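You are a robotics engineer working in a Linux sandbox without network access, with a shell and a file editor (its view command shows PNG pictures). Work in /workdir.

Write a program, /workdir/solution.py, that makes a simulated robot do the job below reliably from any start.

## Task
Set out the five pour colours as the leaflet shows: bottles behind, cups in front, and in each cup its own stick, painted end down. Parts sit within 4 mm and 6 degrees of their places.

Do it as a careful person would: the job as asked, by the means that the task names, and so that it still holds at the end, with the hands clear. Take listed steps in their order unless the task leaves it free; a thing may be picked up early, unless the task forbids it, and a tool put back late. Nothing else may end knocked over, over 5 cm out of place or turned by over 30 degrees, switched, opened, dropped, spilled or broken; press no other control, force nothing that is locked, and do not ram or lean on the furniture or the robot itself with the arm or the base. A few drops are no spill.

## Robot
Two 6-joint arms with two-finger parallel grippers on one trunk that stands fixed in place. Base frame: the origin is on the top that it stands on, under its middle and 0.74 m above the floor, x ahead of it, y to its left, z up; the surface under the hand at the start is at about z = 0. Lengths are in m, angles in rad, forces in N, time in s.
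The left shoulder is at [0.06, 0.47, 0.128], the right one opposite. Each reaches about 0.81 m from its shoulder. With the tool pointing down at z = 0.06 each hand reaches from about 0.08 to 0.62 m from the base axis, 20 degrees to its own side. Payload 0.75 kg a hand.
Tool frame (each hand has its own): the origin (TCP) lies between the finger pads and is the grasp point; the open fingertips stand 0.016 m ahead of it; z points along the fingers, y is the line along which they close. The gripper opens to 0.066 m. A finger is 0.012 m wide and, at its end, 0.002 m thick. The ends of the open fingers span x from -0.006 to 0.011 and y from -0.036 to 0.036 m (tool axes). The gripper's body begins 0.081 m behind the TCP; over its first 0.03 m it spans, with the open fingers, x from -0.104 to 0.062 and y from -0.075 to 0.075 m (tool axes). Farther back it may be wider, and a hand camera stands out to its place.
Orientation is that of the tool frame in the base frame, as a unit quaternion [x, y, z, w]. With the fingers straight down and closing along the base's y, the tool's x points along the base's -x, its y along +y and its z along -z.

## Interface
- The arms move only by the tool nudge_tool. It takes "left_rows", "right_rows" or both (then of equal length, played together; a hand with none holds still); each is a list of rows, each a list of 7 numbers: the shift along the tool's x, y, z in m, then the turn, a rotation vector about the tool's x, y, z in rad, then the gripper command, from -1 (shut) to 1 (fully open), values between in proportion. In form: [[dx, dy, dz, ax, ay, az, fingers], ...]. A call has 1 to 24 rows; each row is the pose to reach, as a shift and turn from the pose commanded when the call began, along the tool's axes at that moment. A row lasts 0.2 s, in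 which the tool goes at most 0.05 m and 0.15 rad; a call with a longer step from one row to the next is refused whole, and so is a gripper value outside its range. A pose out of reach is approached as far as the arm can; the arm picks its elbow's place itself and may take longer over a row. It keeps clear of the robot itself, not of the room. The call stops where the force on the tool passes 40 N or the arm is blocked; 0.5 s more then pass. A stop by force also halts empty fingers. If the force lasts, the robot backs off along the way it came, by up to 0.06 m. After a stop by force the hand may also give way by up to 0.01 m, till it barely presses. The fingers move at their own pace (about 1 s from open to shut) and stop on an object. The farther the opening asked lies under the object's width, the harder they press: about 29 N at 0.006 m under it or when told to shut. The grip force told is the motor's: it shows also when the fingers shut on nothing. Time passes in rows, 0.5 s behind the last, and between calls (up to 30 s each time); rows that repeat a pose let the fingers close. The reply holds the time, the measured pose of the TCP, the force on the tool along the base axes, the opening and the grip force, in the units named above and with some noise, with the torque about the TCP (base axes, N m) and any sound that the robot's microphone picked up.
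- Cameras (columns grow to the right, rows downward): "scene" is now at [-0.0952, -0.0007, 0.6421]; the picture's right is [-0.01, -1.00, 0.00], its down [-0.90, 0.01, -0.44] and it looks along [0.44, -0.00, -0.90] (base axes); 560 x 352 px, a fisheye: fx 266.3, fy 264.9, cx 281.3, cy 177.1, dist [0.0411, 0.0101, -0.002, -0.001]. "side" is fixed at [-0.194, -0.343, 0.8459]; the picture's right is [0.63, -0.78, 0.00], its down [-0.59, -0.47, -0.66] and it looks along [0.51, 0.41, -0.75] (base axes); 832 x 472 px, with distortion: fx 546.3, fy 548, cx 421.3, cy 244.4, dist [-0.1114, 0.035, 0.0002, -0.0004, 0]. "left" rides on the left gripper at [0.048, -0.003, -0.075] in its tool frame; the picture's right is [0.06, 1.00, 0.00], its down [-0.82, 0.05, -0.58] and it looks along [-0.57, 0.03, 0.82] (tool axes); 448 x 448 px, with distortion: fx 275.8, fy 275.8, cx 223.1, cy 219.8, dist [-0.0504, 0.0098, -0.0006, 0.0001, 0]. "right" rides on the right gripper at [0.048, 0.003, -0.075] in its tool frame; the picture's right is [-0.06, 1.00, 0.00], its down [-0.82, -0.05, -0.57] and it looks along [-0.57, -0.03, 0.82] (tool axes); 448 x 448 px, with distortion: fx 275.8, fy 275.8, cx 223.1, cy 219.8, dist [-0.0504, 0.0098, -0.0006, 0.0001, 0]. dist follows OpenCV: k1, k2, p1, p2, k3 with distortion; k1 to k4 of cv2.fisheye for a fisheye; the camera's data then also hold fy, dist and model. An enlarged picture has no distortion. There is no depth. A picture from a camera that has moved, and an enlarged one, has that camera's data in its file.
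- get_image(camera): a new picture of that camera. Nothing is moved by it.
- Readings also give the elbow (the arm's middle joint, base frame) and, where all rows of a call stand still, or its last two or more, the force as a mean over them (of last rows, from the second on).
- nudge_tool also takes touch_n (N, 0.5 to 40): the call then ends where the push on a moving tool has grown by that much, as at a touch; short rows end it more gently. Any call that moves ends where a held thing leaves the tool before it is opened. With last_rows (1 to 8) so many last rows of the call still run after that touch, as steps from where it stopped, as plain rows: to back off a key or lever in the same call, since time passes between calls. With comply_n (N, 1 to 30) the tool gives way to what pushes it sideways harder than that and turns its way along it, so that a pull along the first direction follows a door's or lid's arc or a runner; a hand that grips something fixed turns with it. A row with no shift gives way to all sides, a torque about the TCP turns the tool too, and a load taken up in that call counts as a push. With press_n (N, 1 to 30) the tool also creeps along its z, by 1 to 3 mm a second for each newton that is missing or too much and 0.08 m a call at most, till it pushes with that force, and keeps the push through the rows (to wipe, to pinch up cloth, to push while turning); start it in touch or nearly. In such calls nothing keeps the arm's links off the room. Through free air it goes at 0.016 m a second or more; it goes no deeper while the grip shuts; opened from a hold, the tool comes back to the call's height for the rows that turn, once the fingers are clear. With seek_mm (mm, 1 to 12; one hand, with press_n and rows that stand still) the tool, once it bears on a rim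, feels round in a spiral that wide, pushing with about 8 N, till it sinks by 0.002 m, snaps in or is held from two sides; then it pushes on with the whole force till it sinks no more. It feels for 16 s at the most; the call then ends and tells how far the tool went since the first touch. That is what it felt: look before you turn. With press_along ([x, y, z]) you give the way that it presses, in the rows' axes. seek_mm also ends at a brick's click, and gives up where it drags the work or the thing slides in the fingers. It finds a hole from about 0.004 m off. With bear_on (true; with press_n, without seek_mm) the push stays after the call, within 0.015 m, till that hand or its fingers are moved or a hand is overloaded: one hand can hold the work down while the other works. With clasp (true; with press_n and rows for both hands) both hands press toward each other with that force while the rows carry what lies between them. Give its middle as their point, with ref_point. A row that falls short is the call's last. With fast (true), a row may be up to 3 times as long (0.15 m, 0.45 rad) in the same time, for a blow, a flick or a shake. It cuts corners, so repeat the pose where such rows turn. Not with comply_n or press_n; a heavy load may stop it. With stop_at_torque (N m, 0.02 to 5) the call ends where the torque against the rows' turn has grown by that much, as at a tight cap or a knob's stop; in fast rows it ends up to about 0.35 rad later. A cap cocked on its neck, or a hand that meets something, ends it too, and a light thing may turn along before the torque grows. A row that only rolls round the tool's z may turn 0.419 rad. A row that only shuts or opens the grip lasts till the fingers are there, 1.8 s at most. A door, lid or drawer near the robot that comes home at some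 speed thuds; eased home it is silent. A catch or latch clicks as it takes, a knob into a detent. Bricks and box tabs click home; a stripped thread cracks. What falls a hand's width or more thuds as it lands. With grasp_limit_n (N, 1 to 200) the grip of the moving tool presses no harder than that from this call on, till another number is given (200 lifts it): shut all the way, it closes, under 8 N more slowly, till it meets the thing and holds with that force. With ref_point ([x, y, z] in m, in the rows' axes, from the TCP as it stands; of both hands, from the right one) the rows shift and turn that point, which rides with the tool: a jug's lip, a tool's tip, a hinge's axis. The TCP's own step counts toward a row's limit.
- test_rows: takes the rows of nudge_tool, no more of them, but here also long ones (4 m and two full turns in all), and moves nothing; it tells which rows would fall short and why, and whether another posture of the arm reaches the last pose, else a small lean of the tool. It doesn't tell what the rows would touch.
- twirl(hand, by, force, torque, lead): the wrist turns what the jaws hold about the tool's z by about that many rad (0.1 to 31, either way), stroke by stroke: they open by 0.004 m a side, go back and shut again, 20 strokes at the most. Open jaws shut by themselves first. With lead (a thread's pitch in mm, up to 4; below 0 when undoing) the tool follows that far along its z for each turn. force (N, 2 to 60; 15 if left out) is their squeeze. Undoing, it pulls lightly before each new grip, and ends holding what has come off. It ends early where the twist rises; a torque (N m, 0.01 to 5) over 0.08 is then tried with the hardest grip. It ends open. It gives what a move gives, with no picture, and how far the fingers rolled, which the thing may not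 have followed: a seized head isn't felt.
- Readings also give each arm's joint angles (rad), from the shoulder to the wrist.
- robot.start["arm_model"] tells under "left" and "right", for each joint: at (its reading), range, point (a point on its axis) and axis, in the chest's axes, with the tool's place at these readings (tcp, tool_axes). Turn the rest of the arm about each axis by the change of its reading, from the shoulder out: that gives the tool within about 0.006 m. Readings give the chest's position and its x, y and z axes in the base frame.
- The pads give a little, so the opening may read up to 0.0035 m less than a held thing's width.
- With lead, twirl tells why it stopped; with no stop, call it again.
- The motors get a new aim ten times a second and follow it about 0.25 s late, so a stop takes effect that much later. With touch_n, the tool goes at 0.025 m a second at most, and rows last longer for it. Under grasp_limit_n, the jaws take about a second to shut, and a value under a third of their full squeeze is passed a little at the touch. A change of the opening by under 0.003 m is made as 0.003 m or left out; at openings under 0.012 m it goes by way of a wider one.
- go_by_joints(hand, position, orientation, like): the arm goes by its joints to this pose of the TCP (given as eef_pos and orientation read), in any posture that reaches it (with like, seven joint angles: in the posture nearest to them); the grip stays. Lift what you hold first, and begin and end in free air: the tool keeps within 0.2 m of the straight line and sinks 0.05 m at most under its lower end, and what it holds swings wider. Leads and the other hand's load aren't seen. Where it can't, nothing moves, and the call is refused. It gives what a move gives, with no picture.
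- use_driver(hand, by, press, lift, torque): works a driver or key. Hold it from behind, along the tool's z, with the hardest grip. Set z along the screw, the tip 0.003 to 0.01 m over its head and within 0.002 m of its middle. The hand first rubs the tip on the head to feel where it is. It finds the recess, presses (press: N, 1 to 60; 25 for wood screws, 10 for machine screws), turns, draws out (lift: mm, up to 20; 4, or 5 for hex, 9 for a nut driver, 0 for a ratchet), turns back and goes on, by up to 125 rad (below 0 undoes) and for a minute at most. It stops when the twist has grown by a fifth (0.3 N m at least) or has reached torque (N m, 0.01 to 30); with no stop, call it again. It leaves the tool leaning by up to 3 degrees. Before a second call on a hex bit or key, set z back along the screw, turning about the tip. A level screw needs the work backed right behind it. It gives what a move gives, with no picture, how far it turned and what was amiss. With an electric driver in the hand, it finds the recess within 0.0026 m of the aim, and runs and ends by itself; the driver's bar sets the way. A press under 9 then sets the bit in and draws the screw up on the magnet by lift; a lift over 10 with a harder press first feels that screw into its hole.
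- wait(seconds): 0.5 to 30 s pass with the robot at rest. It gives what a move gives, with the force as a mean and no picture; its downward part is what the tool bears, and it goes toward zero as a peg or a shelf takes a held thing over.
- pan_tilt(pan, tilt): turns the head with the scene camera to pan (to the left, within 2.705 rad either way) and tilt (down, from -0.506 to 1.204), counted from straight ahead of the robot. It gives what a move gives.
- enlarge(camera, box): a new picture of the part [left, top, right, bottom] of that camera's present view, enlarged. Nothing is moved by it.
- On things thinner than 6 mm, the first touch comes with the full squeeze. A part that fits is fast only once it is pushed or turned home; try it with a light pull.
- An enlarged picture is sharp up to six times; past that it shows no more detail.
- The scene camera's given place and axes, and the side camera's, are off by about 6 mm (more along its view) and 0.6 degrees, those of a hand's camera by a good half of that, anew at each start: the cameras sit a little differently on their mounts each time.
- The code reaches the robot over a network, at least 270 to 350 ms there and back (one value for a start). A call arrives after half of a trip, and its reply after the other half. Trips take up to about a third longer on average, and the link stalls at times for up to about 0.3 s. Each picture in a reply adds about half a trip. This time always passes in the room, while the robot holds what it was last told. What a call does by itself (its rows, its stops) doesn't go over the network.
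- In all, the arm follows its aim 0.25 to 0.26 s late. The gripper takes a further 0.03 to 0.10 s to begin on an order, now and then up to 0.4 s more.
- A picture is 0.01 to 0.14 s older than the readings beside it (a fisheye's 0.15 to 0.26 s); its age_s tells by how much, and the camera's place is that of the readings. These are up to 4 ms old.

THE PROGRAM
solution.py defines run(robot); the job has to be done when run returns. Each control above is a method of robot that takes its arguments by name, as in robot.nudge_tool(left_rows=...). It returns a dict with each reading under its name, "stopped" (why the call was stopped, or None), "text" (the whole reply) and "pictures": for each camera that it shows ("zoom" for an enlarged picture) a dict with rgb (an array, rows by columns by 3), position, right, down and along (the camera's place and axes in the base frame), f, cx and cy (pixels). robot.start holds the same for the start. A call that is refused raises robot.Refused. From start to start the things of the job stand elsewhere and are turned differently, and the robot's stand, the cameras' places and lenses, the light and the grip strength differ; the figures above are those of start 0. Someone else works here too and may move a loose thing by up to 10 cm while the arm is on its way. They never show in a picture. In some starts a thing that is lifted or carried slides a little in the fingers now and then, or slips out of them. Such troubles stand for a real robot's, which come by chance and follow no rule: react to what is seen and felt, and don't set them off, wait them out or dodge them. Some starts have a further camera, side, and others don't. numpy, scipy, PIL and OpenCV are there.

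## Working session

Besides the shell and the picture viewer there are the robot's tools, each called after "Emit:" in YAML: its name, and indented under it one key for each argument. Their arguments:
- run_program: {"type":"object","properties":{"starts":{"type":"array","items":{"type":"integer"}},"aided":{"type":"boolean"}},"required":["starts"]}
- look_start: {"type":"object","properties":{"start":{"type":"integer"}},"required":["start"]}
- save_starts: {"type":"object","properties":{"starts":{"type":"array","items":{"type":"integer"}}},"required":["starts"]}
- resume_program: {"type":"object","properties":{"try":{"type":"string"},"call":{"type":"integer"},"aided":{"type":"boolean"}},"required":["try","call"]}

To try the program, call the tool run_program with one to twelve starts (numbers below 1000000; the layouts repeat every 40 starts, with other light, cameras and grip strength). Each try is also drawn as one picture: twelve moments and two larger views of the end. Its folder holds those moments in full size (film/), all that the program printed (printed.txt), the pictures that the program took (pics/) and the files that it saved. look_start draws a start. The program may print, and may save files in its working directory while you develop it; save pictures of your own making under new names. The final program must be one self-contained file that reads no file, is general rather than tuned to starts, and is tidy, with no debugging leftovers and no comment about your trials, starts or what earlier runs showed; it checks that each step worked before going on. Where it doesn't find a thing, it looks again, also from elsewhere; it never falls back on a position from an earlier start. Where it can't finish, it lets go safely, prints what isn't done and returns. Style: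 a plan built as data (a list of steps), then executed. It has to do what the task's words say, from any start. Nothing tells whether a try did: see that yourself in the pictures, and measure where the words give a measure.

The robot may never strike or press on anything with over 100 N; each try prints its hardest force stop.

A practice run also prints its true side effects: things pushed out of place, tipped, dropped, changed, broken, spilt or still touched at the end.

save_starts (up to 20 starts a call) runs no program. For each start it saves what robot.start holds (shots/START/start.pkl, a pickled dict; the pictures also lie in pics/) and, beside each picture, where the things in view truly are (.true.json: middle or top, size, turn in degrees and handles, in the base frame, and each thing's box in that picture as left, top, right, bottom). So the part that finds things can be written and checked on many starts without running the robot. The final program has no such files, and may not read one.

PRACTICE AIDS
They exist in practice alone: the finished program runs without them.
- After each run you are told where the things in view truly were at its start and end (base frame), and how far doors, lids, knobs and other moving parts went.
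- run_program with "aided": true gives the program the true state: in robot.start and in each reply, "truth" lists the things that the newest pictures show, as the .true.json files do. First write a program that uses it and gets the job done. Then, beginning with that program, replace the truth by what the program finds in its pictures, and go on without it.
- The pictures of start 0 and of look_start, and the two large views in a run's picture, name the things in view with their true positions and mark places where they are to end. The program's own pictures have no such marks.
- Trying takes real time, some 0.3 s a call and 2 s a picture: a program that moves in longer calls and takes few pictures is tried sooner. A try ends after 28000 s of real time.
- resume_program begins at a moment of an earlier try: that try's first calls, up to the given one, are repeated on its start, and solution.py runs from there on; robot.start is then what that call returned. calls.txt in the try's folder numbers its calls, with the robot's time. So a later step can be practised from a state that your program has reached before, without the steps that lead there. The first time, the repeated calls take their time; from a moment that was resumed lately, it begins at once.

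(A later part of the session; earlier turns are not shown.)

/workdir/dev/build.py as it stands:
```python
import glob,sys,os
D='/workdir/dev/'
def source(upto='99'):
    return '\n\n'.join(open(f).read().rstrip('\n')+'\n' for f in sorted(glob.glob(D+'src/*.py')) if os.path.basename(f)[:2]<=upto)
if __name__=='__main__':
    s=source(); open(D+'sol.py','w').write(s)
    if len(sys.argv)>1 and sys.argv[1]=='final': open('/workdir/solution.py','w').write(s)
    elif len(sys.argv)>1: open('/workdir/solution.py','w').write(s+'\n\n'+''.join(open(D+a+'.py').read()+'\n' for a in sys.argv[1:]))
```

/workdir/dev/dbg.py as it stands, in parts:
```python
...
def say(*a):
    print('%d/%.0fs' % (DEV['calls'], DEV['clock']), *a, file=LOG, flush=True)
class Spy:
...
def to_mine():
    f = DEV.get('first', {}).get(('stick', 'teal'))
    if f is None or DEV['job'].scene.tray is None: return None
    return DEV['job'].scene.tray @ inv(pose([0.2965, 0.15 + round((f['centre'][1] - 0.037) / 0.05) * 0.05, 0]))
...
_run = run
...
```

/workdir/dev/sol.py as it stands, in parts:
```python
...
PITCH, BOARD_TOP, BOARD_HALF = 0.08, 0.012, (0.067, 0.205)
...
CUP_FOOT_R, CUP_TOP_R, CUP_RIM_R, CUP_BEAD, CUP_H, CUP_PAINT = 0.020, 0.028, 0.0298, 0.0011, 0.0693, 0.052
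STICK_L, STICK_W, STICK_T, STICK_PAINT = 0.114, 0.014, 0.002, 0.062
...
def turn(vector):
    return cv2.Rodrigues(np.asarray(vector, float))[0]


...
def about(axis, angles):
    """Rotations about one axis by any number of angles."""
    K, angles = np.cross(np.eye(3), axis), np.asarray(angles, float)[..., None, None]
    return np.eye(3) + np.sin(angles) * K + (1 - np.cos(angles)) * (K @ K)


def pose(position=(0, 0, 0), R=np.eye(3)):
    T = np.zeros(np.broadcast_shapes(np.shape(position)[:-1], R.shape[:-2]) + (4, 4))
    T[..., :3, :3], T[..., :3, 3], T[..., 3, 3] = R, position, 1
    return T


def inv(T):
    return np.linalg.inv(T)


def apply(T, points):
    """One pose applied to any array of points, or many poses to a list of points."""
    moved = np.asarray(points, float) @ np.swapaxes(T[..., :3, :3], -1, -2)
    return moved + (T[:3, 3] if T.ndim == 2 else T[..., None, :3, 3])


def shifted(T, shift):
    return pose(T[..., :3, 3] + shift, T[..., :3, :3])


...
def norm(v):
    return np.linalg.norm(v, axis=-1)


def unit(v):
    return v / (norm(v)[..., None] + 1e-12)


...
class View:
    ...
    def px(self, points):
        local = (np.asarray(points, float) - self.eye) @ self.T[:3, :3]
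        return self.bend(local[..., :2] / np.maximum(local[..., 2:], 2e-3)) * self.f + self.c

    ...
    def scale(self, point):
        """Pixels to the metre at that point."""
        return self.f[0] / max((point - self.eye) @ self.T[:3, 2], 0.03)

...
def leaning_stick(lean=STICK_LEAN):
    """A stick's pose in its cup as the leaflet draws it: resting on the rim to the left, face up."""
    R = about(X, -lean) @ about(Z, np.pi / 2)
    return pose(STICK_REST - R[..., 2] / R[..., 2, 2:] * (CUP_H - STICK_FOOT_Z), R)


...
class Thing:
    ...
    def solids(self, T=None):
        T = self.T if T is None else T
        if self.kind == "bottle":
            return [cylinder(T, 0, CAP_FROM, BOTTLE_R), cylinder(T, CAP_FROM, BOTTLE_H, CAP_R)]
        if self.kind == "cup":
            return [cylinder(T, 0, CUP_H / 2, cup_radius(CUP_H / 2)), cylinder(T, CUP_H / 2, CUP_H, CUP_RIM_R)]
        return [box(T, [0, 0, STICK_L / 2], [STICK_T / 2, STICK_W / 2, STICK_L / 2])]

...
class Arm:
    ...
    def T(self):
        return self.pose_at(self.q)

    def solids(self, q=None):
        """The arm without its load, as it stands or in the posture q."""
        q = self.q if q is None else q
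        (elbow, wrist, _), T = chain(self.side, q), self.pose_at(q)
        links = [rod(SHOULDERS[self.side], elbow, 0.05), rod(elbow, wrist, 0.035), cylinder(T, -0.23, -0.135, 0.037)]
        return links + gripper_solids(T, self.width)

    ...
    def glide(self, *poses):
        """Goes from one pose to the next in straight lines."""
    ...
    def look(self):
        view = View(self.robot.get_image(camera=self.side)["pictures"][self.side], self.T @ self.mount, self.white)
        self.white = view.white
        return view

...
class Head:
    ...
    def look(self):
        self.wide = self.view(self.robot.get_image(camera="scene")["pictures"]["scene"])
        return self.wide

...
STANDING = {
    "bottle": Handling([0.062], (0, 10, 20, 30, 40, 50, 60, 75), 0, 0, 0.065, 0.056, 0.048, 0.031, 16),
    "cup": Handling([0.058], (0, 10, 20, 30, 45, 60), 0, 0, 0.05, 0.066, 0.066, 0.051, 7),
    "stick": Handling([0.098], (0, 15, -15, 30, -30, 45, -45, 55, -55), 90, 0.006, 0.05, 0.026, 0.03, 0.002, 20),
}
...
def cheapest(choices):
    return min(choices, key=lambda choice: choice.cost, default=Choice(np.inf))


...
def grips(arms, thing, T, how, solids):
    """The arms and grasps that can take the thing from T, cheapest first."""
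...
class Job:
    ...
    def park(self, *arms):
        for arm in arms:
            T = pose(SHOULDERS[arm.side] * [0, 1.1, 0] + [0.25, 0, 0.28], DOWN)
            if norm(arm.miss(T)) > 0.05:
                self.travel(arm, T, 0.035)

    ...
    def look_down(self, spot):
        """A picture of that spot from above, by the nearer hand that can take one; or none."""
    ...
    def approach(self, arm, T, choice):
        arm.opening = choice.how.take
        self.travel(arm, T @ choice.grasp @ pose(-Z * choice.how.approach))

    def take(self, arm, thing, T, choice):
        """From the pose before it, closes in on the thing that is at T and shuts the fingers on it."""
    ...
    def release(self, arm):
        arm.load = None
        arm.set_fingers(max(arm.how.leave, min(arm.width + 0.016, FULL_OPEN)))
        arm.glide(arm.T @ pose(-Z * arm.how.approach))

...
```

View /workdir/runs/032_start113/film.png

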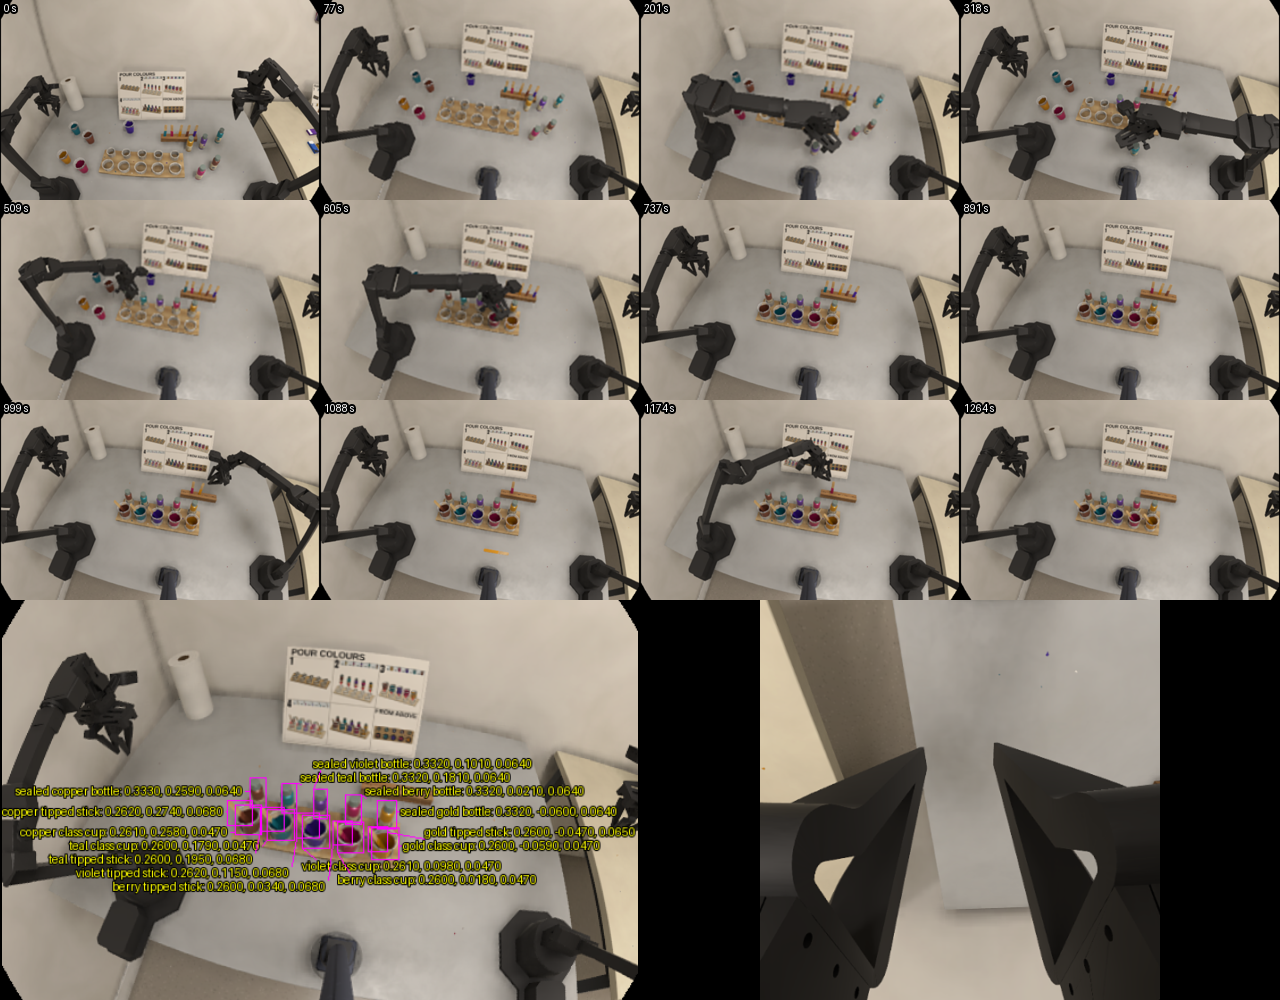

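```bash
cd /workdir/dev; cp -r src src_032; cat ic5.py; cat yw7.py; cat u.py; cat src/20_view.py; cat src/30_shapes.py
```

```text
from t2 import *
import sol
class H:
    def zoom(s,*a): return s.v
D=pickle.load(open('ic4.pkl','rb')); rows=[]; ims=[]
for d,call,c,there,e in D:
    sc=scene_of(e); sc.head=H(); v=sc.head.v=view(e); T=sc.measure_in_cup(sc.things['stick',c])
    if T is None: rows.append((there,None)); print(d,call,c,there,None) if there else 0; continue
    pts=grid([0],[-.003,0,.003],np.linspace(.078,.106,10)); uv=v.px(apply(T,pts)); hsv=sample(v.map('hsv'),uv)
    rows.append((there,np.r_[np.median(hsv,0),hsv.std(0)],d,call,c))
pickle.dump(rows,open('ic5.pkl','wb'))
np.set_printoptions(precision=2)
for th in (True,False):
    A=np.array([r[1] for r in rows if r[0]==th and r[1] is not None]); print(th,len(A),sum(r[0]==th for r in rows)); print(np.percentile(A,[0,2,10,50,90,98,100],axis=0))
from u import *
import sol
R=[r for r in pickle.load(open('yw.pkl','rb')) if abs((r['t']['yaw']+90)%180-90)<25]
def az_of(L):
    p=L[:3,3]+L[:3,2]*(CUP_H-L[2,3])/L[2,2]
    return np.degrees(np.arctan2(-p[0],p[1]))
sol.STICK_REST[1]=0.0214
E=[]
for r in R:
    yaw=(r['t']['yaw']+90)%180-90
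    view=View(r['picture'],r['T'],r['white']); tray=r['tray']
    cup=Thing('cup',r['c']); cup.T=r['things']['cup',r['c']]; stick=Thing('stick',r['c'])
    rm = fit_outline(view, cup.outline, cup.T, cup.T, [0.002] * 3 + [0.001] * 3, tray_solids(tray))
    out=[list(PAINTS).index(r['c']),yaw]
    foot, solids = pose(rm.T[:3, 3], tray[:3, :3]), cup.solids()[:1]
    heading, aside, lean = grid(steps(0.21, 0.03), steps(0.06, 0.03), STICK_LEAN + 0.03 + steps(0.06, 0.02)).T
    guesses = pose(R=about(Z, heading)) @ pose(sol.STICK_REST, about(Y, aside)) @ pose(-sol.STICK_REST) @ leaning_stick(lean)
    T = snap(view, stick.outline, foot @ guesses, solids, 1)
    F=[fit_outline(view, stick.outline, T, T, sp, solids,re) for sp,re in (([0.002] * 3 + [0.02, 0.02, 0.1],(3,2,1.5)),([0.0005] * 3 + [0.005, 0.01, 0.05],(2,1.5)),([0.0003] * 3 + [0.003, 0.005, 0.03],(1.5,)),([0.001] * 3 + [0.01, 0.01, 0.03],(1.5,1.5)))]
    out+=[az_of(inv(foot)@x)-yaw for x in [T]+[f.T for f in F]]+[f.share*10 for f in F]
    E.append(out)
E=np.array(E); np.set_printoptions(precision=1,suppress=True,linewidth=200)
for i,c in enumerate(PAINTS):
    e=E[E[:,0]==i]; print(c[:4],e[:,2:].mean(0),e[:,2:7].std(0))
print('all ',E[:,2:].mean(0),E[:,2:7].std(0)); print(abs(E[:,2:7]).max(0),E[:,7:].min(0))
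print([np.polyfit(E[:,1],E[:,i],1).round(2) for i in range(2,7)], set(np.shape(r['picture']['rgb']) for r in R), np.percentile([r['picture']['f'] for r in R],[0,50,100]))
import sys; sys.path.insert(0,'/workdir/dev')
import json,glob,pickle,time,re
from sol import *
from mont import mont
np.set_printoptions(precision=1,suppress=True,linewidth=190)
def load(f):
    f=f[:-4] if f.endswith('.png') else f
    p=json.load(open(f+'.json')); p['rgb']=cv2.imread(f+'.png')[:,:,::-1].copy(); return p
def lv(f): p=load(f); return View(p,camera_pose(p))
def truth(i):
    th={}
    for f in glob.glob(f'/workdir/shots/{i%40}/pics/*.true.json'):
        for t in json.load(open(f))['things']:
            n=t['name']; c=[c for c in PAINTS if c in n.split()]; k=[k for k in('bottle','cup','stick') if k in n]
            th[(k[0],c[0]) if c else n]=np.array(t['centre'])
    return th
def bgr(v,sc=1): return cv2.resize(np.clip(v.rgb[:,:,::-1]*170,0,255).astype(np.uint8),None,fx=sc,fy=sc,interpolation=cv2.INTER_CUBIC)
def dots(im,uv,sc=1,col=(0,255,0),r=1):
    for u in uv: cv2.circle(im,tuple(int(round(x)) for x in np.clip((u+0.5)*sc-0.5,-9999,9999)),r,col,-1)
    return im
def crop(im,c,h):
    x,y=int(c[0]),int(c[1]); return cv2.copyMakeBorder(im,h,h,h,h,0)[max(y,0):max(y,0)+2*h,max(x,0):max(x,0)+2*h]
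# ---------------------------------------------------------------- pictures

def sample(image, uv):
    flat = uv.reshape(-1, 2).astype(np.float32)
    padded = np.concatenate([flat, np.zeros((1024 - len(flat) % 1024, 2), np.float32)]).reshape(-1, 1024, 2)
    values = cv2.remap(image, padded, None, cv2.INTER_LINEAR, borderMode=cv2.BORDER_REPLICATE)
    return values.reshape((-1,) + image.shape[2:])[:len(flat)].reshape(uv.shape[:-1] + image.shape[2:])


def ramp(value, middle, width):
    return np.clip(0.5 + (value - middle) / width, 0, 1)


def camera_pose(picture):
    u, _, vt = np.linalg.svd(np.array([picture["right"], picture["down"], picture["along"]], float).T)
    return pose(picture["position"], u @ vt)


class View:
    """A picture with its lens and pose, white-balanced so that the table is grey 1."""

    def __init__(self, picture, T, white=None):
        self.T = T
        self.f = np.array([picture["f"], picture.get("fy", picture["f"])], float)
        self.c = np.array([picture["cx"], picture["cy"]], float)
        self.lens, self.k = picture.get("model"), picture.get("dist")
        raw = np.asarray(picture["rgb"], np.float32)
        self.size = np.array(raw.shape[1::-1])
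        self.white = self.table_colour(raw, white)
        self.rgb = raw / self.white
        self.maps = {}

    @property
    def eye(self):
        return self.T[:3, 3]

    def table_colour(self, raw, otherwise):
        uv = grid(np.arange(4, self.size[0], 8), np.arange(4, self.size[1], 8))
        ray = self.ray(uv)
        spot = self.eye - ray * self.eye[2] / np.minimum(ray[:, 2:], -1e-3)
        colours = raw[uv[:, 1], uv[:, 0]]
        grey = (colours.max(1) > 90) & (colours.min(1) > 0.76 * colours.max(1))
        table = grey & (abs(spot[:, 0] - 0.3) < 0.27) & (abs(spot[:, 1]) < 0.6)
        if table.sum() > 200:
            return np.median(colours[table], 0)
        if otherwise is not None:
            return otherwise
        return np.median(colours[grey] if grey.any() else colours + 1, 0)

    def bend(self, xy):
        r2, k = (xy ** 2).sum(-1, keepdims=True), self.k
        if self.lens == "fisheye":
            r = np.sqrt(r2) + 1e-12
            t = np.arctan(r)
            return xy / r * t * (1 + k[0] * t ** 2 + k[1] * t ** 4 + k[2] * t ** 6 + k[3] * t ** 8)
        if self.lens is None:
            return xy
        r2, x, y = np.minimum(r2, 3), xy[..., :1], xy[..., 1:]
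        skew = [2 * k[2] * x * y + k[3] * (r2 + 2 * x * x), k[2] * (r2 + 2 * y * y) + 2 * k[3] * x * y]
        return xy * (1 + k[0] * r2 + k[1] * r2 ** 2 + k[4] * r2 ** 3) + np.concatenate(skew, -1)

    def px(self, points):
        local = (np.asarray(points, float) - self.eye) @ self.T[:3, :3]
        return self.bend(local[..., :2] / np.maximum(local[..., 2:], 2e-3)) * self.f + self.c

    def ray(self, uv):
        bent = (np.asarray(uv, float) - self.c) / self.f
        xy = bent
        for _ in range(12 if self.lens else 0):
            xy = xy + bent - self.bend(xy)
        return np.concatenate([xy, np.ones_like(xy[..., :1])], -1) @ self.T[:3, :3].T

    def on_level(self, uv, z):
        ray = self.ray(uv)
        return self.eye + ray * (z - self.eye[2]) / np.minimum(ray[..., 2:], -1e-3)

    def holds(self, uv, margin=3):
        return ((uv >= margin) & (uv <= self.size - 1 - margin)).all(-1)

    def scale(self, point):
        """Pixels to the metre at that point."""
        return self.f[0] / max((point - self.eye) @ self.T[:3, 2], 0.03)

    def map(self, name):
        if name not in self.maps:
            self.maps[name] = self.make_map(name)
        return self.maps[name]

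    def make_map(self, name):
        if name == "soft":
            return cv2.GaussianBlur(self.rgb, (0, 0), 0.7)
        soft = self.map("soft")
        if name == "hsv":
            return cv2.cvtColor(soft, cv2.COLOR_RGB2HSV)
        if name == "light":
            return np.log((soft.min(2) + soft.mean(2)) / 2 + 0.13)
        if name == "any":
            return np.log(soft + 0.13) * 0.6
        if name == "dim":
            return -self.map("light")
        if name == "shade":
            return -np.minimum(soft.max(2), 0.7)
        if name == "warm":
            return (soft[..., 0] - soft[..., 2]) / (soft[..., 0] + soft[..., 2] + 0.1)
        if name == "robot":
            dark = (soft.max(2) < 0.42) & (np.ptp(soft, axis=2) < 0.06)
            dark = cv2.morphologyEx(dark.astype(np.float32), cv2.MORPH_OPEN, np.ones((3, 3)))
            return cv2.dilate(cv2.morphologyEx(dark, cv2.MORPH_CLOSE, np.ones((7, 7))), np.ones((5, 5)))
        high, low = PAINTS[name].channels
        return (soft[..., high] - soft[..., low]) / (soft[..., high] + soft[..., low] + 0.1)

    def tint(self, hue, tolerance, least):
        h, s, v = self.map("hsv").transpose(2, 0, 1)
        near = 1 - ramp(abs((h - hue + 180) % 360 - 180), tolerance, 4)
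        return near * ramp(s, least, 0.1) * ramp(s * v, 0.07, 0.04)

    def paint(self, colour):
        """How surely each pixel shows that paint."""
        if ("paint", colour) not in self.maps:
            self.maps["paint", colour] = np.max([self.tint(*tint) for tint in PAINTS[colour].tints], 0)
        return self.maps["paint", colour]

    def ridges(self, width):
        """Bright bands up to that many pixels wide."""
        size = int(2 * width + 5) | 1
        kernel = cv2.getStructuringElement(cv2.MORPH_ELLIPSE, (size, size))
        return np.minimum(cv2.morphologyEx(self.map("light"), cv2.MORPH_TOPHAT, kernel), 0.3) * (1 - self.map("robot"))


# ---------------------------------------------------------------- fitting outlines to edges

# Points of an outline, its direction there, and the way across it in which the named map falls.
Edge = namedtuple("Edge", "points along across map")


class Fit(namedtuple("Fit", "T information matched visible")):
    @property
    def share(self):
        return self.matched / max(self.visible, 1)

    @property
    def merit(self):
        return self.matched - (self.visible - self.matched)


def hoop(z, radius, name, across, eye=None, side=0, n=48):
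    """A circle round the axis; across is (outward, upward); side keeps the near (1) or far (-1) part."""
    points = circle(z, radius, n)
    outward = circle(0, 1, n)
    keep = np.ones(n, bool) if not side else side * (outward @ eye - radius) > 0
    return Edge(points[keep], np.cross(Z, outward)[keep], (across[0] * outward + across[1] * Z)[keep], name)


def bead(z, radius, thickness, eye):
    """Both borders of a round-edged rim as seen from the eye."""
    middle = hoop(z, radius, "any", (1, 0))
    across = unit(np.cross(middle.along, eye - middle.points))
    return [middle._replace(points=middle.points + side * thickness * across, across=side * across) for side in (-1, 1)]


def line(start, end, across, name, n=10):
    points = np.linspace(start, end, n)
    return Edge(points, np.tile(unit(points[-1] - points[0]), (n, 1)), np.tile(across, (n, 1)), name)


def thickened(edge, thickness, eye):
    """The edge of a plate that is thick along x, moved to the face on which the eye sees it bound the plate."""
    behind = np.sign(((eye - edge.points) * edge.across).sum(1) * eye[0])
    return edge._replace(points=edge.points - np.outer(behind, X) * thickness / 2)


def flanks(low, high, name, eye, n=10):
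    """The two lines that bound a cone from (z, radius) low to high, as seen from the eye."""
    slope = (high[1] - low[1]) / (high[0] - low[0])
    cosine = (low[1] + slope * (eye[2] - low[0])) / max(norm(eye[:2]), 1e-6)
    if abs(cosine) > 0.9:
        return []
    outward = [turn(Z * (np.arctan2(eye[1], eye[0]) + side * np.arccos(cosine))) @ X for side in (-1, 1)]
    return [line(o * low[1] + Z * low[0], o * high[1] + Z * high[0], o, name, n) for o in outward]


def unblocked(points, eye, solids):
    if not solids or not len(points):
        return np.ones(len(points), bool)
    way = eye - points
    along = np.minimum(np.geomspace(0.004, 0.2, 26), 0.8 * norm(way)[:, None])
    return distance(points[:, None] + along[..., None] * unit(way)[:, None], solids).min(1) > 0


def project_outline(view, outline, T, solids):
    """The outline's visible points: model points, pixels, image normals and the names of their maps."""
    edges = outline(apply(inv(T), view.eye))
    points, along, across = (np.concatenate([edge[i] for edge in edges]) for i in range(3))
    names = np.concatenate([[edge.map] * len(edge.points) for edge in edges])
    uv = view.px(apply(T, points))
    normal = unit(view.px(apply(T, points + 1e-4 * along)) - uv)[:, ::-1] * [1, -1]
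    normal *= np.sign(((view.px(apply(T, points + 1e-4 * across)) - uv) * normal).sum(1, keepdims=True))
    seen = view.holds(uv, 4) & ((sample(view.map("robot"), uv) < 0.2) | np.isin(names, ["any", "dim", "shade"]))
    seen[seen] = unblocked(apply(T, points[seen]), view.eye, solids)
    return points[seen], uv[seen], normal[seen], names[seen]


def fall(view, names, uv, normal, span=0.6):
    """How fast each point's map falls along its normal; uv may hold several places for each point."""
    rate = np.zeros(uv.shape[:-1])
    for name in set(names):
        own = names == name
        step = normal[own, None] * span
        change = sample(view.map(name), uv[own] - step) - sample(view.map(name), uv[own] + step)
        rate[own] = norm(change) if name == "any" else change
    return rate * view.holds(uv)


def snap(view, outline, guesses, solids=(), span=0.6):
    """The guess at which the outline best lies on edges; the middle one is taken to show what is in sight."""
    points, _, normal, names = project_outline(view, outline, guesses[len(guesses) // 2], solids)
    if len(points) < 8:
        return guesses[len(guesses) // 2]
    uv = view.px(apply(guesses, points)).swapaxes(0, 1)
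    return guesses[np.clip(fall(view, names, uv, normal, span), -0.03 * span, 0.1 * span).sum(0).argmax()]


def fit_outline(view, outline, T, frame, spread, solids=(), reaches=(3, 2, 1.5)):
    """Moves the outline onto the picture's edges; spread is the prior's, as shift and turn about frame."""
    start, six, prior = T, np.zeros(6), np.diag(1 / np.square(spread))
    for reach in reaches:
        points, uv, normal, names = project_outline(view, outline, T, solids)
        if len(points) < 8:
            return Fit(T, prior, 0, len(points))
        across = steps(reach + 0.25, 0.25)
        places = uv[:, None] + across[:, None] * normal[:, None]
        beside = normal[:, None, ::-1] * [1, -1]
        rate = sum(fall(view, names, places + side * beside, normal) for side in (-1, 0, 1)) / 3
        peak = rate[:, 1:-1].argmax(1) + 1
        before, top, after = (rate[np.arange(len(peak)), peak + i] for i in (-1, 0, 1))
        found = uv + normal * (across[peak] + (before - after) / (8 * (before - 2 * top + after) - 1e-9))[:, None]
        strength = np.clip(top / 0.05, 0, 1) ** 2 * (top > 0.012) * (top >= before) * (top >= after)
        found[strength == 0] = uv[strength == 0]

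        def miss(motion):
            return ((view.px(apply(frame @ twist(motion) @ inv(frame) @ start, points)) - found) * normal).sum(1)

        for _ in range(4):
            misses = miss(six)
            J = np.stack([(miss(six + d) - misses) / 1e-6 for d in np.eye(6) * 1e-6], 1)
            weight = strength / (1 + (3 * misses / reach) ** 2) * min(1, 40 / (strength.sum() + 1e-6)) / 0.3 ** 2
            information = J.T @ (weight[:, None] * J) + prior
            six = six - np.linalg.solve(information, J.T @ (weight * misses) + prior @ six)
        T = frame @ twist(six) @ inv(frame) @ start
    return Fit(T, information, int(((abs(miss(six)) < 0.9) & (strength > 0)).sum()), len(points))
# ---------------------------------------------------------------- shapes

def socket_centre(kind, column):
    """In the tray's axes; column 0 is the leftmost."""
    return np.array([RINGS[kind].x, (2 - column) * PITCH, BOARD_TOP])


def tray_outline(_eye):
    edges = []
    for (kind, ring), column in itertools.product(RINGS.items(), range(5)):
        for radius, way in ((ring.inner, -1), (ring.outer, 1)):
            edge = hoop(ring.top - BOARD_TOP, radius, "light", (way, 0), n=36)
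            edges.append(edge._replace(points=edge.points + socket_centre(kind, column)))
    return edges


def ring_middles():
    return np.concatenate([circle(ring.top - BOARD_TOP, (ring.inner + ring.outer) / 2, 14) + socket_centre(kind, column)
                           for kind, ring in RINGS.items() for column in range(5)])


def tray_solids(tray, hollow=False):
    rings = [cylinder(tray @ pose(socket_centre(kind, column)), 0, ring.top - BOARD_TOP, ring.outer)
             ._replace(wall=hollow * (ring.outer - ring.inner))
             for kind, ring in RINGS.items() for column in range(5)]
    return rings + [box(tray, Z * BOARD_TOP / 2, [*BOARD_HALF, BOARD_TOP / 2])]


def best_on_rings(view, guesses, rings):
    """The guess of the tray's pose that puts these points of its rings on bright bands."""
    width = 0.0035 * view.scale(guesses[len(guesses) // 2][:3, 3])
    bands = cv2.GaussianBlur(view.ridges(min(width, 9)), (0, 0), 2) - 0.05 * (1 - view.map("robot"))
    scores = []
    for part in np.array_split(guesses, len(guesses) // 2000 + 1):
        uv = view.px(apply(part, rings))
        scores.append((sample(bands, uv) * view.holds(uv)).sum(1))
    return guesses[np.concatenate(scores).argmax()]


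def on_card(spots):
    spots = np.asarray(spots, float)
    return 0.004 * Z + spots[..., :1] * Y + spots[..., 1:] * (turn(Y * CARD_LEAN) @ Z)


def card_outline(_eye):
    edges = []
    for ((left, low), (right, high)), way in ((((CARD_HALF, 0.003), (-CARD_HALF, CARD_LENGTH)), 1), (CARD_PLAN, -1)):
        corners = on_card([(left, low), (right, low), (right, high), (left, high)])
        for start, end in zip(corners, np.roll(corners, -1, 0)):
            outward = unit((start + end) / 2 - corners.mean(0))
            edges.append(line(start + (end - start) / 20, end - (end - start) / 20, way * outward, "light", 9))
    return edges


def card_solids(card):
    leaning = box(card @ pose(R=turn(Y * CARD_LEAN)), [0.03, 0, CARD_LENGTH / 2], [0.03, CARD_HALF, CARD_LENGTH / 2])
    return [leaning, box(card, [0.16, 0, 0.13], [0.04, CARD_HALF, 0.13])]


def finger_outline(_eye):
    """The edges round the open fingertips as the hand's camera sees them, in tool axes."""
    edges = []
    for side in (-1, 1):
        near, far, top, under = np.array(FINGER_CORNERS) * [1, side, 1]
        edges += [line(near + 0.1 * (top - near), top, X, "shade", 14),
                  line(near + 0.2 * (far - near), near + 0.8 * (far - near), -side * Y, "shade", 8),
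                  line(far + 0.1 * (under - far), under, -side * Y, "shade", 14)]
    return edges


def cup_radius(z):
    return CUP_FOOT_R + (CUP_TOP_R - CUP_FOOT_R) * z / CUP_H


def leaning_stick(lean=STICK_LEAN):
    """A stick's pose in its cup as the leaflet draws it: resting on the rim to the left, face up."""
    R = about(X, -lean) @ about(Z, np.pi / 2)
    return pose(STICK_REST - R[..., 2] / R[..., 2, 2:] * (CUP_H - STICK_FOOT_Z), R)


def stick_corners(low, high):
    return grid([-STICK_T / 2, STICK_T / 2], [-STICK_W / 2, STICK_W / 2], [low, high])


class Thing:
    """A bottle, cup or stick: its shape, its colour and where it was last seen."""

    def __init__(self, kind, colour):
        self.kind, self.colour, self.T = kind, colour, None

    def __str__(self):
        return f"the {self.colour} {self.kind}"

    def solids(self, T=None):
        T = self.T if T is None else T
        if self.kind == "bottle":
            return [cylinder(T, 0, CAP_FROM, BOTTLE_R), cylinder(T, CAP_FROM, BOTTLE_H, CAP_R)]
        if self.kind == "cup":
            return [cylinder(T, 0, CUP_H / 2, cup_radius(CUP_H / 2)), cylinder(T, CUP_H / 2, CUP_H, CUP_RIM_R)]
        return [box(T, [0, 0, STICK_L / 2], [STICK_T / 2, STICK_W / 2, STICK_L / 2])]

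    def spheres(self):
        """Rows of centre and radius that fill the thing, in its own axes."""
        if self.kind == "stick":
            edge = (STICK_W - STICK_T) / 2
            return grid([0], [-edge, edge], np.linspace(0.003, STICK_L - 0.003, 19), [STICK_T / 2])
        levels = ([(z, BOTTLE_R) for z in (0.005, 0.03, 0.055, 0.08)] if self.kind == "bottle"
                  else [(z, cup_radius(z) + 0.001) for z in (0.005, 0.025, 0.045, 0.065)])
        return np.concatenate([np.c_[circle(z, r - 0.005, 8), np.full(8, 0.005)] for z, r in levels])

    def patches(self, T):
        """Convex parts from foot to top, each with 1 if painted, 0 if not, and None if it may be either."""
        def part(low, high):
            return np.concatenate([circle(*low, 16), circle(*high, 16)])

        if self.kind == "bottle":
            return [(part((0, BOTTLE_R), (LABEL_FROM, BOTTLE_R)), 1),
                    (part((LABEL_FROM, BOTTLE_R), (LABEL_TO, BOTTLE_R)), 0),
                    (part((LABEL_TO, BOTTLE_R), (SHOULDER, BOTTLE_R)), 1),
                    (part((CAP_FROM, CAP_R), (BOTTLE_H, CAP_R)), 0)]
        if self.kind == "cup":
            return [(part((0, CUP_FOOT_R), (CUP_PAINT, cup_radius(CUP_PAINT))), 1)]
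        sunk, racked = RACK_TOP - RACK_FLOOR, T[2, 3] < BOARD_TOP and lean_of(T) < 0.2
        return [(stick_corners(0, sunk), None if racked else 1), (stick_corners(sunk, STICK_PAINT), 1)]

    def outline(self, eye):
        paint = self.colour
        if self.kind == "bottle":
            if eye[2] - BOTTLE_H > 0.3 * norm(eye[:2]):
                top = [hoop(SHOULDER, BOTTLE_R, paint, (1, 0), eye, -1),
                       hoop(BOTTLE_H - 0.0005, CAP_R, "dim", (1, 0), eye, -1)]
            else:
                top = [hoop(BOTTLE_H - 0.0005, CAP_R, "any", (0, 1), eye, 1),
                       *flanks((CAP_FROM + 0.002, CAP_R), (BOTTLE_H - 0.002, CAP_R), "any", eye, 6)]
            return [*top, hoop(BOTTLE_HEEL, BOTTLE_R, paint, (0, -1), eye, 1),
                    hoop(LABEL_FROM, BOTTLE_R, "light", (0, -1), eye, 1),
                    hoop(LABEL_TO, BOTTLE_R, "light", (0, 1), eye, 1),
                    hoop(CAP_FROM, CAP_R, paint, (0, 1), eye, 1),
                    *flanks((LABEL_FROM + 0.002, BOTTLE_R), (LABEL_TO - 0.002, BOTTLE_R), "warm", eye),
                    *flanks((LABEL_TO + 0.002, BOTTLE_R), (SHOULDER - 0.002, BOTTLE_R), paint, eye)]
        if self.kind == "cup":
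            sides = flanks((0.004, cup_radius(0.004)), (0.04, cup_radius(0.04)), "any", eye, 5)
            foot = [hoop(0.001, CUP_FOOT_R, name, (1, 0), eye, 1) for name in (paint, "light") if sides]
            return bead(CUP_H, CUP_RIM_R - CUP_BEAD, CUP_BEAD, eye) + sides + foot
        edges = []
        for side in (-1, 1):
            y = side * STICK_W / 2
            edges += [line([0, y, 0.008], [0, y, STICK_PAINT - 0.008], side * Y, "any", 16),
                      line([0, y, STICK_PAINT + 0.008], [0, y, STICK_L - 0.008], side * Y, "any", 12)]
        outward = np.array([[0, np.cos(a), np.sin(a)] for a in np.linspace(0.4, np.pi - 0.4, 9)])
        top, tip = outward * STICK_W / 2 + Z * (STICK_L - STICK_W / 2), (Z - outward) * STICK_W / 2
        edges += [Edge(top, np.cross(X, outward), outward, "any"), Edge(tip, np.cross(X, outward), -outward, "any")]
        return [thickened(edge, STICK_T, eye) for edge in edges]

    def lying(self):
        """Its poses when it lies on the table with its top toward x; a stick may be flat or on edge."""
        level = turn(Y * np.pi / 2)
        if self.kind == "stick":
            return [pose(Z * STICK_T / 2, level), pose(Z * STICK_W / 2, level @ turn(Z * np.pi / 2))]
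        taper = np.arctan2(CUP_RIM_R - CUP_FOOT_R, CUP_H) if self.kind == "cup" else 0
        return [pose(Z * (CUP_FOOT_R if taper else BOTTLE_R) * np.cos(taper), turn(-Y * taper) @ level)]

    def own_blockers(self, T):
        """The cap hides part of a bottle's own outline."""
        return [cylinder(T, CAP_FROM + 0.002, BOTTLE_H - 0.001, CAP_R - 0.0005)] if self.kind == "bottle" else []


def silhouettes(view, solids):
    """0 in the pixels that these solids cover, else 1."""
    mask = np.ones(view.size[::-1], np.float32)
    for T, half, radius, _ in solids:
        if 0.04 < (T[:3, 3] - view.eye) @ view.T[:3, 2]:
            shell = (grid(*np.c_[-half, half])[:, None] + circle(0, radius, 12)).reshape(-1, 3)
            hull = cv2.convexHull(view.px(apply(T, shell)).astype(np.float32))[:, 0]
            cv2.fillConvexPoly(mask, np.round(np.clip(hull, -4000, 4000)).astype(np.int32), 0.0)
    return mask


def uncovered(view, solids, point):
    """Marks the pixels in which neither the robot nor one of these solids stands before that point."""
    nearer = [solid for solid in solids if norm(solid.T[:3, 3] - view.eye) < norm(point - view.eye)]
    return (1 - view.map("robot")) * silhouettes(view, nearer)


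def likeness(view, thing, T, mask, paint=None):
    """Overlap (0 to 1) of the thing's paint, were it at T, with that paint in the picture; and the share in sight."""
    patches = thing.patches(T)[::1 if apply(inv(T), view.eye)[2] > 0.05 else -1]
    hulls = [(cv2.convexHull(view.px(apply(T, points)).astype(np.float32))[:, 0], kind) for points, kind in patches]
    corners = np.concatenate([hull for hull, _ in hulls])
    border = 0.008 * view.scale(T[:3, 3])
    low, high = np.floor(corners.min(0) - border).astype(int), np.ceil(corners.max(0) + border).astype(int)
    start, end = np.maximum(low, 0), np.minimum(high, view.size)
    if (end <= start).any() or (high - low).max() > 2 * view.size.max():
        return 0.0, 0.0
    drawn = np.zeros((high - low)[::-1], np.uint8)
    for hull, kind in hulls:
        cv2.fillConvexPoly(drawn, np.round((hull - low) * 16).astype(np.int32), 2 if kind is None else kind, shift=4)
    whole = (drawn == 1).sum()
    drawn = drawn[start[1] - low[1]:end[1] - low[1], start[0] - low[0]:end[0] - low[0]]
    window = np.s_[start[1]:end[1], start[0]:end[0]]
    paint, painted = (view.paint(thing.colour) if paint is None else paint)[window], drawn == 1
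    counts = (drawn < 2) * np.maximum(mask[window], paint)
    union = (counts * np.maximum(paint, painted)).sum()
    return (counts * paint * painted).sum() / (union + 0.1 * whole + 1), (counts * painted).sum() / (whole + 1)


def bareness(view, thing, T, mask=None):
    """How much of what can be seen of a stick's unpainted end, were it at T, looks like bare wood."""
    if thing.kind != "stick":
        return 1.0
    uv = view.px(apply(T, grid([0], [-0.003, 0, 0.003], np.linspace(0.074, 0.108, 12))))
    hue, saturation, value = sample(view.map("hsv"), uv).T
    wood = (abs(hue - WOOD_HUE) < 8) & (abs(saturation - 0.4) < 0.16) & (value > 0.7)
    in_sight = view.holds(uv) * (1 if mask is None else sample(mask, uv))
    return ((wood * in_sight).sum() + 1.5) / (in_sight.sum() + 3)
```

```bash
cd /workdir/runs; for d in 032_*; do echo "== $d"; grep -h "INCUP\|STRAIGHTEN " $d/log.txt | head -n -5 | cut -c1-140; done
```

```text
== 032_start112
344/753s    INCUP the teal stick None [ 3.8 -5.5  4.5] err [ 0.9 -0.3  1.1] tilt 23.1/26 1.0
383/842s    INCUP the violet stick None [ -1.2 -12.7   4.2] err [ 0.7 -2.1 -1.6] tilt 28.1/26 0.0
414/905s    INCUP the copper stick None [ 2.9 -5.4  4.7] err [0.7 0.8 1.7] tilt 22.5/25 179.0
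447/975s    INCUP the gold stick None [ -2.3 -11.7   4.7] err [-1.5 -1.6 -1.3] tilt 26.9/25 0.0
479/1039s    INCUP the berry stick None [ -3.4 -17.2   4.3] err [-0.3 -4.1 -2.6] tilt 30.8/25 -2.0
== 032_start113
356/795s    INCUP the teal stick None [ 2.7 -6.2  5.2] err [1.9 1.9 1.2] tilt 24.7/26 1.0
397/890s    INCUP the violet stick None [  1.9 -10.1   4.4] err [-0.8 -0.5 -0.5] tilt 25.6/24 -1.0
439/989s    INCUP the copper stick None [ 3.3 -6.9  4.8] err [0.2 0.5 1.4] tilt 23.9/25 -4.0
512/1161s    INCUP the gold stick None [  2.8 -15.5   4. ] err [-0.2  0.1  1.2] tilt 30.3/31 -2.0
540/1227s    INCUP the berry stick None [ -2.1 -13.3   4.3] err [-0.6 -2.1 -1.5] tilt 27.8/25 3.0
540/1227s  STRAIGHTEN the berry stick seen 3.9 true 3.0
553/1259s    INCUP the berry stick None [ -1.8 -14.7   4.4] err [-0.4 -2.6 -1.8] tilt 28.8/26 3.0
== 032_start114
336/731s    INCUP the teal stick None [ 0.5 -9.4  4.6] err [ 0.8 -0.6 -0.2] tilt 25.5/26 4.0
377/830s    INCUP the violet stick None [ -2.2 -13.2   4.6] err [ 0.1 -2.7 -1.2] tilt 27.8/25 1.0
416/919s    INCUP the copper stick None [ 0.4 -9.4  4.5] err [-0.7 -0.6 -0. ] tilt 25.5/25 179.0
444/975s    INCUP the gold stick None [ 2.  -7.1  4.1] err [ 1.1 -1.4  0.4] tilt 24.7/25 1.0
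476/1045s    INCUP the berry stick None [ -2.3 -11.7   4.4] err [-0.4 -1.9 -1.1] tilt 27.0/26 3.0
476/1045s  STRAIGHTEN the berry stick seen 5.1 true 3.0
489/1078s    INCUP the berry stick None [ -3.2 -15.8   4.3] err [-0.5 -2.9 -2.6] tilt 29.7/26 -1.0
== 032_start115
344/756s    INCUP the teal stick None [ -1.2 -12.6   4.8] err [-0.5 -2.  -0.8] tilt 27.9/24 0.0
384/847s    INCUP the violet stick None [ -0.8 -13.2   4.5] err [-0.2 -1.8 -1. ] tilt 28.1/25 0.0
414/909s    INCUP the copper stick None [ 4.1 -4.6  4.5] err [1.  1.  1.2] tilt 22.2/25 -180.0
445/977s    INCUP the gold stick None [ -1.7 -11.3   4.8] err [ 0.5 -0.9 -0.9] tilt 26.8/26 2.0
471/1031s    INCUP the berry stick None [ -2.2 -14.6   4.5] err [-1.  -2.5 -1.6] tilt 28.9/25 -178.0
== 032_start116
346/773s    INCUP the teal stick None [ 1.1 -9.1  4.4] err [ 0.1  0.5 -0.7] tilt 25.5/24 0.0
390/873s    INCUP the violet stick None [ 0.6 -9.3  4.7] err [ 0.  -1.4 -0.6] tilt 25.2/23 1.0
428/962s    INCUP the copper stick None [ 4.7 -5.   4.6] err [ 0.9 -0.2  0.6] tilt 22.4/24 0.0
463/1039s    INCUP the gold stick None [ -2.9 -10.7   4.6] err [-1.  -0.7 -0.5] tilt 26.6/26 2.0
495/1112s    INCUP the berry stick None [ -2.8 -17.6   4.2] err [-0.9 -4.6 -2.1] tilt 31.1/27 -1.0
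== 032_start117
325/709s    INCUP the teal stick None [ 3.9 -8.5  4.1] err [ 0.7 -0.7 -0.1] tilt 24.9/25 -3.0
325/709s  STRAIGHTEN the teal stick seen -4.0 true -3.0
335/732s    INCUP the teal stick None [ -0.7 -12.8   4.5] err [ 0.6 -1.9 -1.3] tilt 28.4/25 0.0
380/833s    INCUP the violet stick None [ -0.2 -11.3   5.2] err [ 1.2 -1.   0.2] tilt 27.2/25 -1.0
408/891s    INCUP the copper stick None [  2.9 -10.1   4.9] err [ 1.5 -1.2 -0. ] tilt 25.8/25 176.0
408/891s  STRAIGHTEN the copper stick seen -4.1 true 176.0
417/912s    INCUP the copper stick None [ -1.5 -13.8   5. ] err [ 0.2 -2.  -0.9] tilt 28.0/26 179.0
417/912s  STRAIGHTEN the copper stick seen 4.1 true 179.0
425/932s    INCUP the copper stick None [  0.8 -13.5   5. ] err [ 0.  -2.  -0.7] tilt 27.7/25 174.0
457/1003s    INCUP the gold stick None [ -2.5 -12.7   4.4] err [ 0.1 -1.9 -1.4] tilt 27.5/26 3.0
457/1003s  STRAIGHTEN the gold stick seen 5.4 true 3.0
468/1031s    INCUP the gold stick None [  1.1 -12.4   4.4] err [-0.7 -1.7 -1.4] tilt 27.5/26 -1.0
498/1094s    INCUP the berry stick None [ -2.6 -11.2   4.5] err [-1.3 -1.4 -0.7] tilt 26.9/24 2.0
== 032_start120
336/716s    INCUP the teal stick None [ -2.4 -14.5   4.9] err [ 0.2 -2.1 -1.6] tilt 29.6/26 2.0
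377/808s    INCUP the violet stick None [ 0.2 -9.2  4.6] err [ 0.3 -0.2  0.2] tilt 25.4/25 180.0
407/868s    INCUP the copper stick None [  0.1 -10.4   5.1] err [ 0.5 -0.6  0.5] tilt 25.9/25 180.0
436/932s    INCUP the gold stick None [-1.1 -9.4  4.1] err [ 0.3 -0.5 -1.2] tilt 25.8/26 5.0
436/932s  STRAIGHTEN the gold stick seen 4.4 true 5.0
449/963s    INCUP the gold stick None [ -1.8 -13.2   5. ] err [ 0.6 -2.2 -0.4] tilt 28.2/27 1.0
476/1020s    INCUP the berry stick None [ -1.1 -12.3   4.7] err [ 0.4 -1.3 -0.4] tilt 27.0/26 3.0
476/1020s  STRAIGHTEN the berry stick seen 4.3 true 3.0
487/1048s    INCUP the berry stick None [ -2.  -14.9   4.5] err [-0.6 -1.5 -1.4] tilt 28.8/26 2.0
487/1048s  STRAIGHTEN the berry stick seen 3.6 true 2.0
497/1074s    INCUP the berry stick None [ -3.1 -19.4   4.2] err [-0.9 -3.3 -2.3] tilt 32.0/27 0.0
== 032_start123
346/762s    INCUP the teal stick None [ 4.1 -5.3  4.3] err [1.4 1.1 0.3] tilt 23.3/26 -180.0
387/860s    INCUP the violet stick None [ -0.4 -11.6   4. ] err [ 0.1 -1.7 -1.6] tilt 27.2/25 1.0
426/952s    INCUP the copper stick None [ 2.1 -5.7  4.3] err [-0.6  0.5  0.5] tilt 23.0/25 3.0
426/952s  STRAIGHTEN the copper stick seen 3.5 true 3.0
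434/972s    INCUP the copper stick None [-0.3 -9.9  4.8] err [-0.8 -0.9 -0.3] tilt 26.1/25 0.0
467/1043s    INCUP the gold stick None [ -2.7 -11.6   4.3] err [-0.5 -1.6 -1.2] tilt 26.9/26 4.0
467/1043s  STRAIGHTEN the gold stick seen 7.0 true 4.0
478/1072s    INCUP the gold stick None [ -2.5 -13.8   5.1] err [-1.2 -2.7 -1.1] tilt 28.4/26 -1.0
504/1125s    INCUP the berry stick None [ -2.6 -12.8   4.3] err [-0.5 -1.8 -1.7] tilt 27.8/25 -179.0
```

```bash
cd /workdir/dev; cat > exp6.py <<'E'
# after the job: disturb the sticks in their cups and picture them from above with the hands
def experiment(job):
    robot, sc = job.robot, job.scene; rng = np.random.default_rng(int(sc.tray[0, 3] * 1e7) % 1000); out = []
    C = to_mine() @ pose([0.0005, 0, 0])
    def tr(k): return dict(DEV['truth'][k])
    def true_T(c):
        t = tr(('stick', c)); yaw = np.radians((t['yaw'] + 90) % 180 - 90)
        R = about(Z, yaw) @ leaning_stick(np.radians(t['tilt']))[:3, :3]
        return C @ pose(t['centre'], R) @ pose(-Z * STICK_L / 2)
    def pictures(n):
        for c in sc.order:
            cup = sc.things['cup', c]; spot = apply(cup.T, Z * CUP_H); rec = dict(c=c, n=n, cup=cup.T, tray=sc.tray, C=to_mine(), views=[])
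            if not job.look_down(spot): say('NO VIEW', c); continue
            arm = min(job.arms, key=lambda a: norm(a.T[:3, 3] - spot))
            for near in (0, 1):
                if near:
                    try: arm.glide(shifted(arm.T, 0.08 * unit(spot - (arm.T @ arm.mount)[:3, 3])))
                    except Trouble: continue
                v = arm.look(); REC.pop(); rec['views'].append(dict(picture=v.picture, T=v.T, white=v.white, near=near, zoom=0, side=arm.side))
                half = int(0.065 * v.scale(spot)); ce = np.clip(v.px(spot), half, v.size - 1 - half).astype(int)
                p = robot.enlarge(camera=arm.side, box=np.r_[ce - half, ce + half].tolist())['pictures']['zoom']
                rec['views'].append(dict(picture=p, T=v.T, white=v.white, near=near, zoom=1, side=arm.side))
            rec['truth'] = {k: tr(k) for k in (('stick', c), ('cup', c))}; out.append(rec)
        job.park(*job.arms); robot.get_image(camera='scene')
        pickle.dump(out, open('exp6.pkl', 'wb'))
    arm = job.arms[0]
    for n in range(3):
        pictures(n)
        if n == 2: break
        for c in sc.order:
            stick = sc.things['stick', c]; T = stick.T = true_T(c)
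            cup = C @ pose(np.array(tr(('cup', c))['centre']) * [1, 1, 0] + Z * BOARD_TOP)
            goal = cup @ pose(R=turn(Z * rng.uniform(-0.16, 0.16))) @ pose([0, -0.002, 0.0005]) @ leaning_stick(np.radians(rng.uniform(18, 30))) @ pose(Z * 0.07) @ pose(R=turn(X * rng.normal() * 0.02)) @ pose(-Z * 0.07)
            ch = cheapest(grips([arm], stick, T, STANDING['stick'], sc.solids(stick)))
            job.approach(arm, T, ch); job.take(arm, stick, T, ch); tool = goal @ inv(arm.hold)
            arm.glide(shifted(arm.T, 0.004 * Z), shifted(tool, 0.004 * Z), tool); job.release(arm); stick.T = goal
def run(robot):
    try:
        _run(Spy(robot)); say('JOB DONE'); pickle.dump(REC, open('rec.pkl', 'wb'))
        experiment(DEV['job'])
    except Exception:
        say(traceback.format_exc()); print(traceback.format_exc()[-500:])
    say('END real %.0f' % (time.time() - DEV['t0']))
E
python3 build.py dbg exp6
```

```text
(no output)
```

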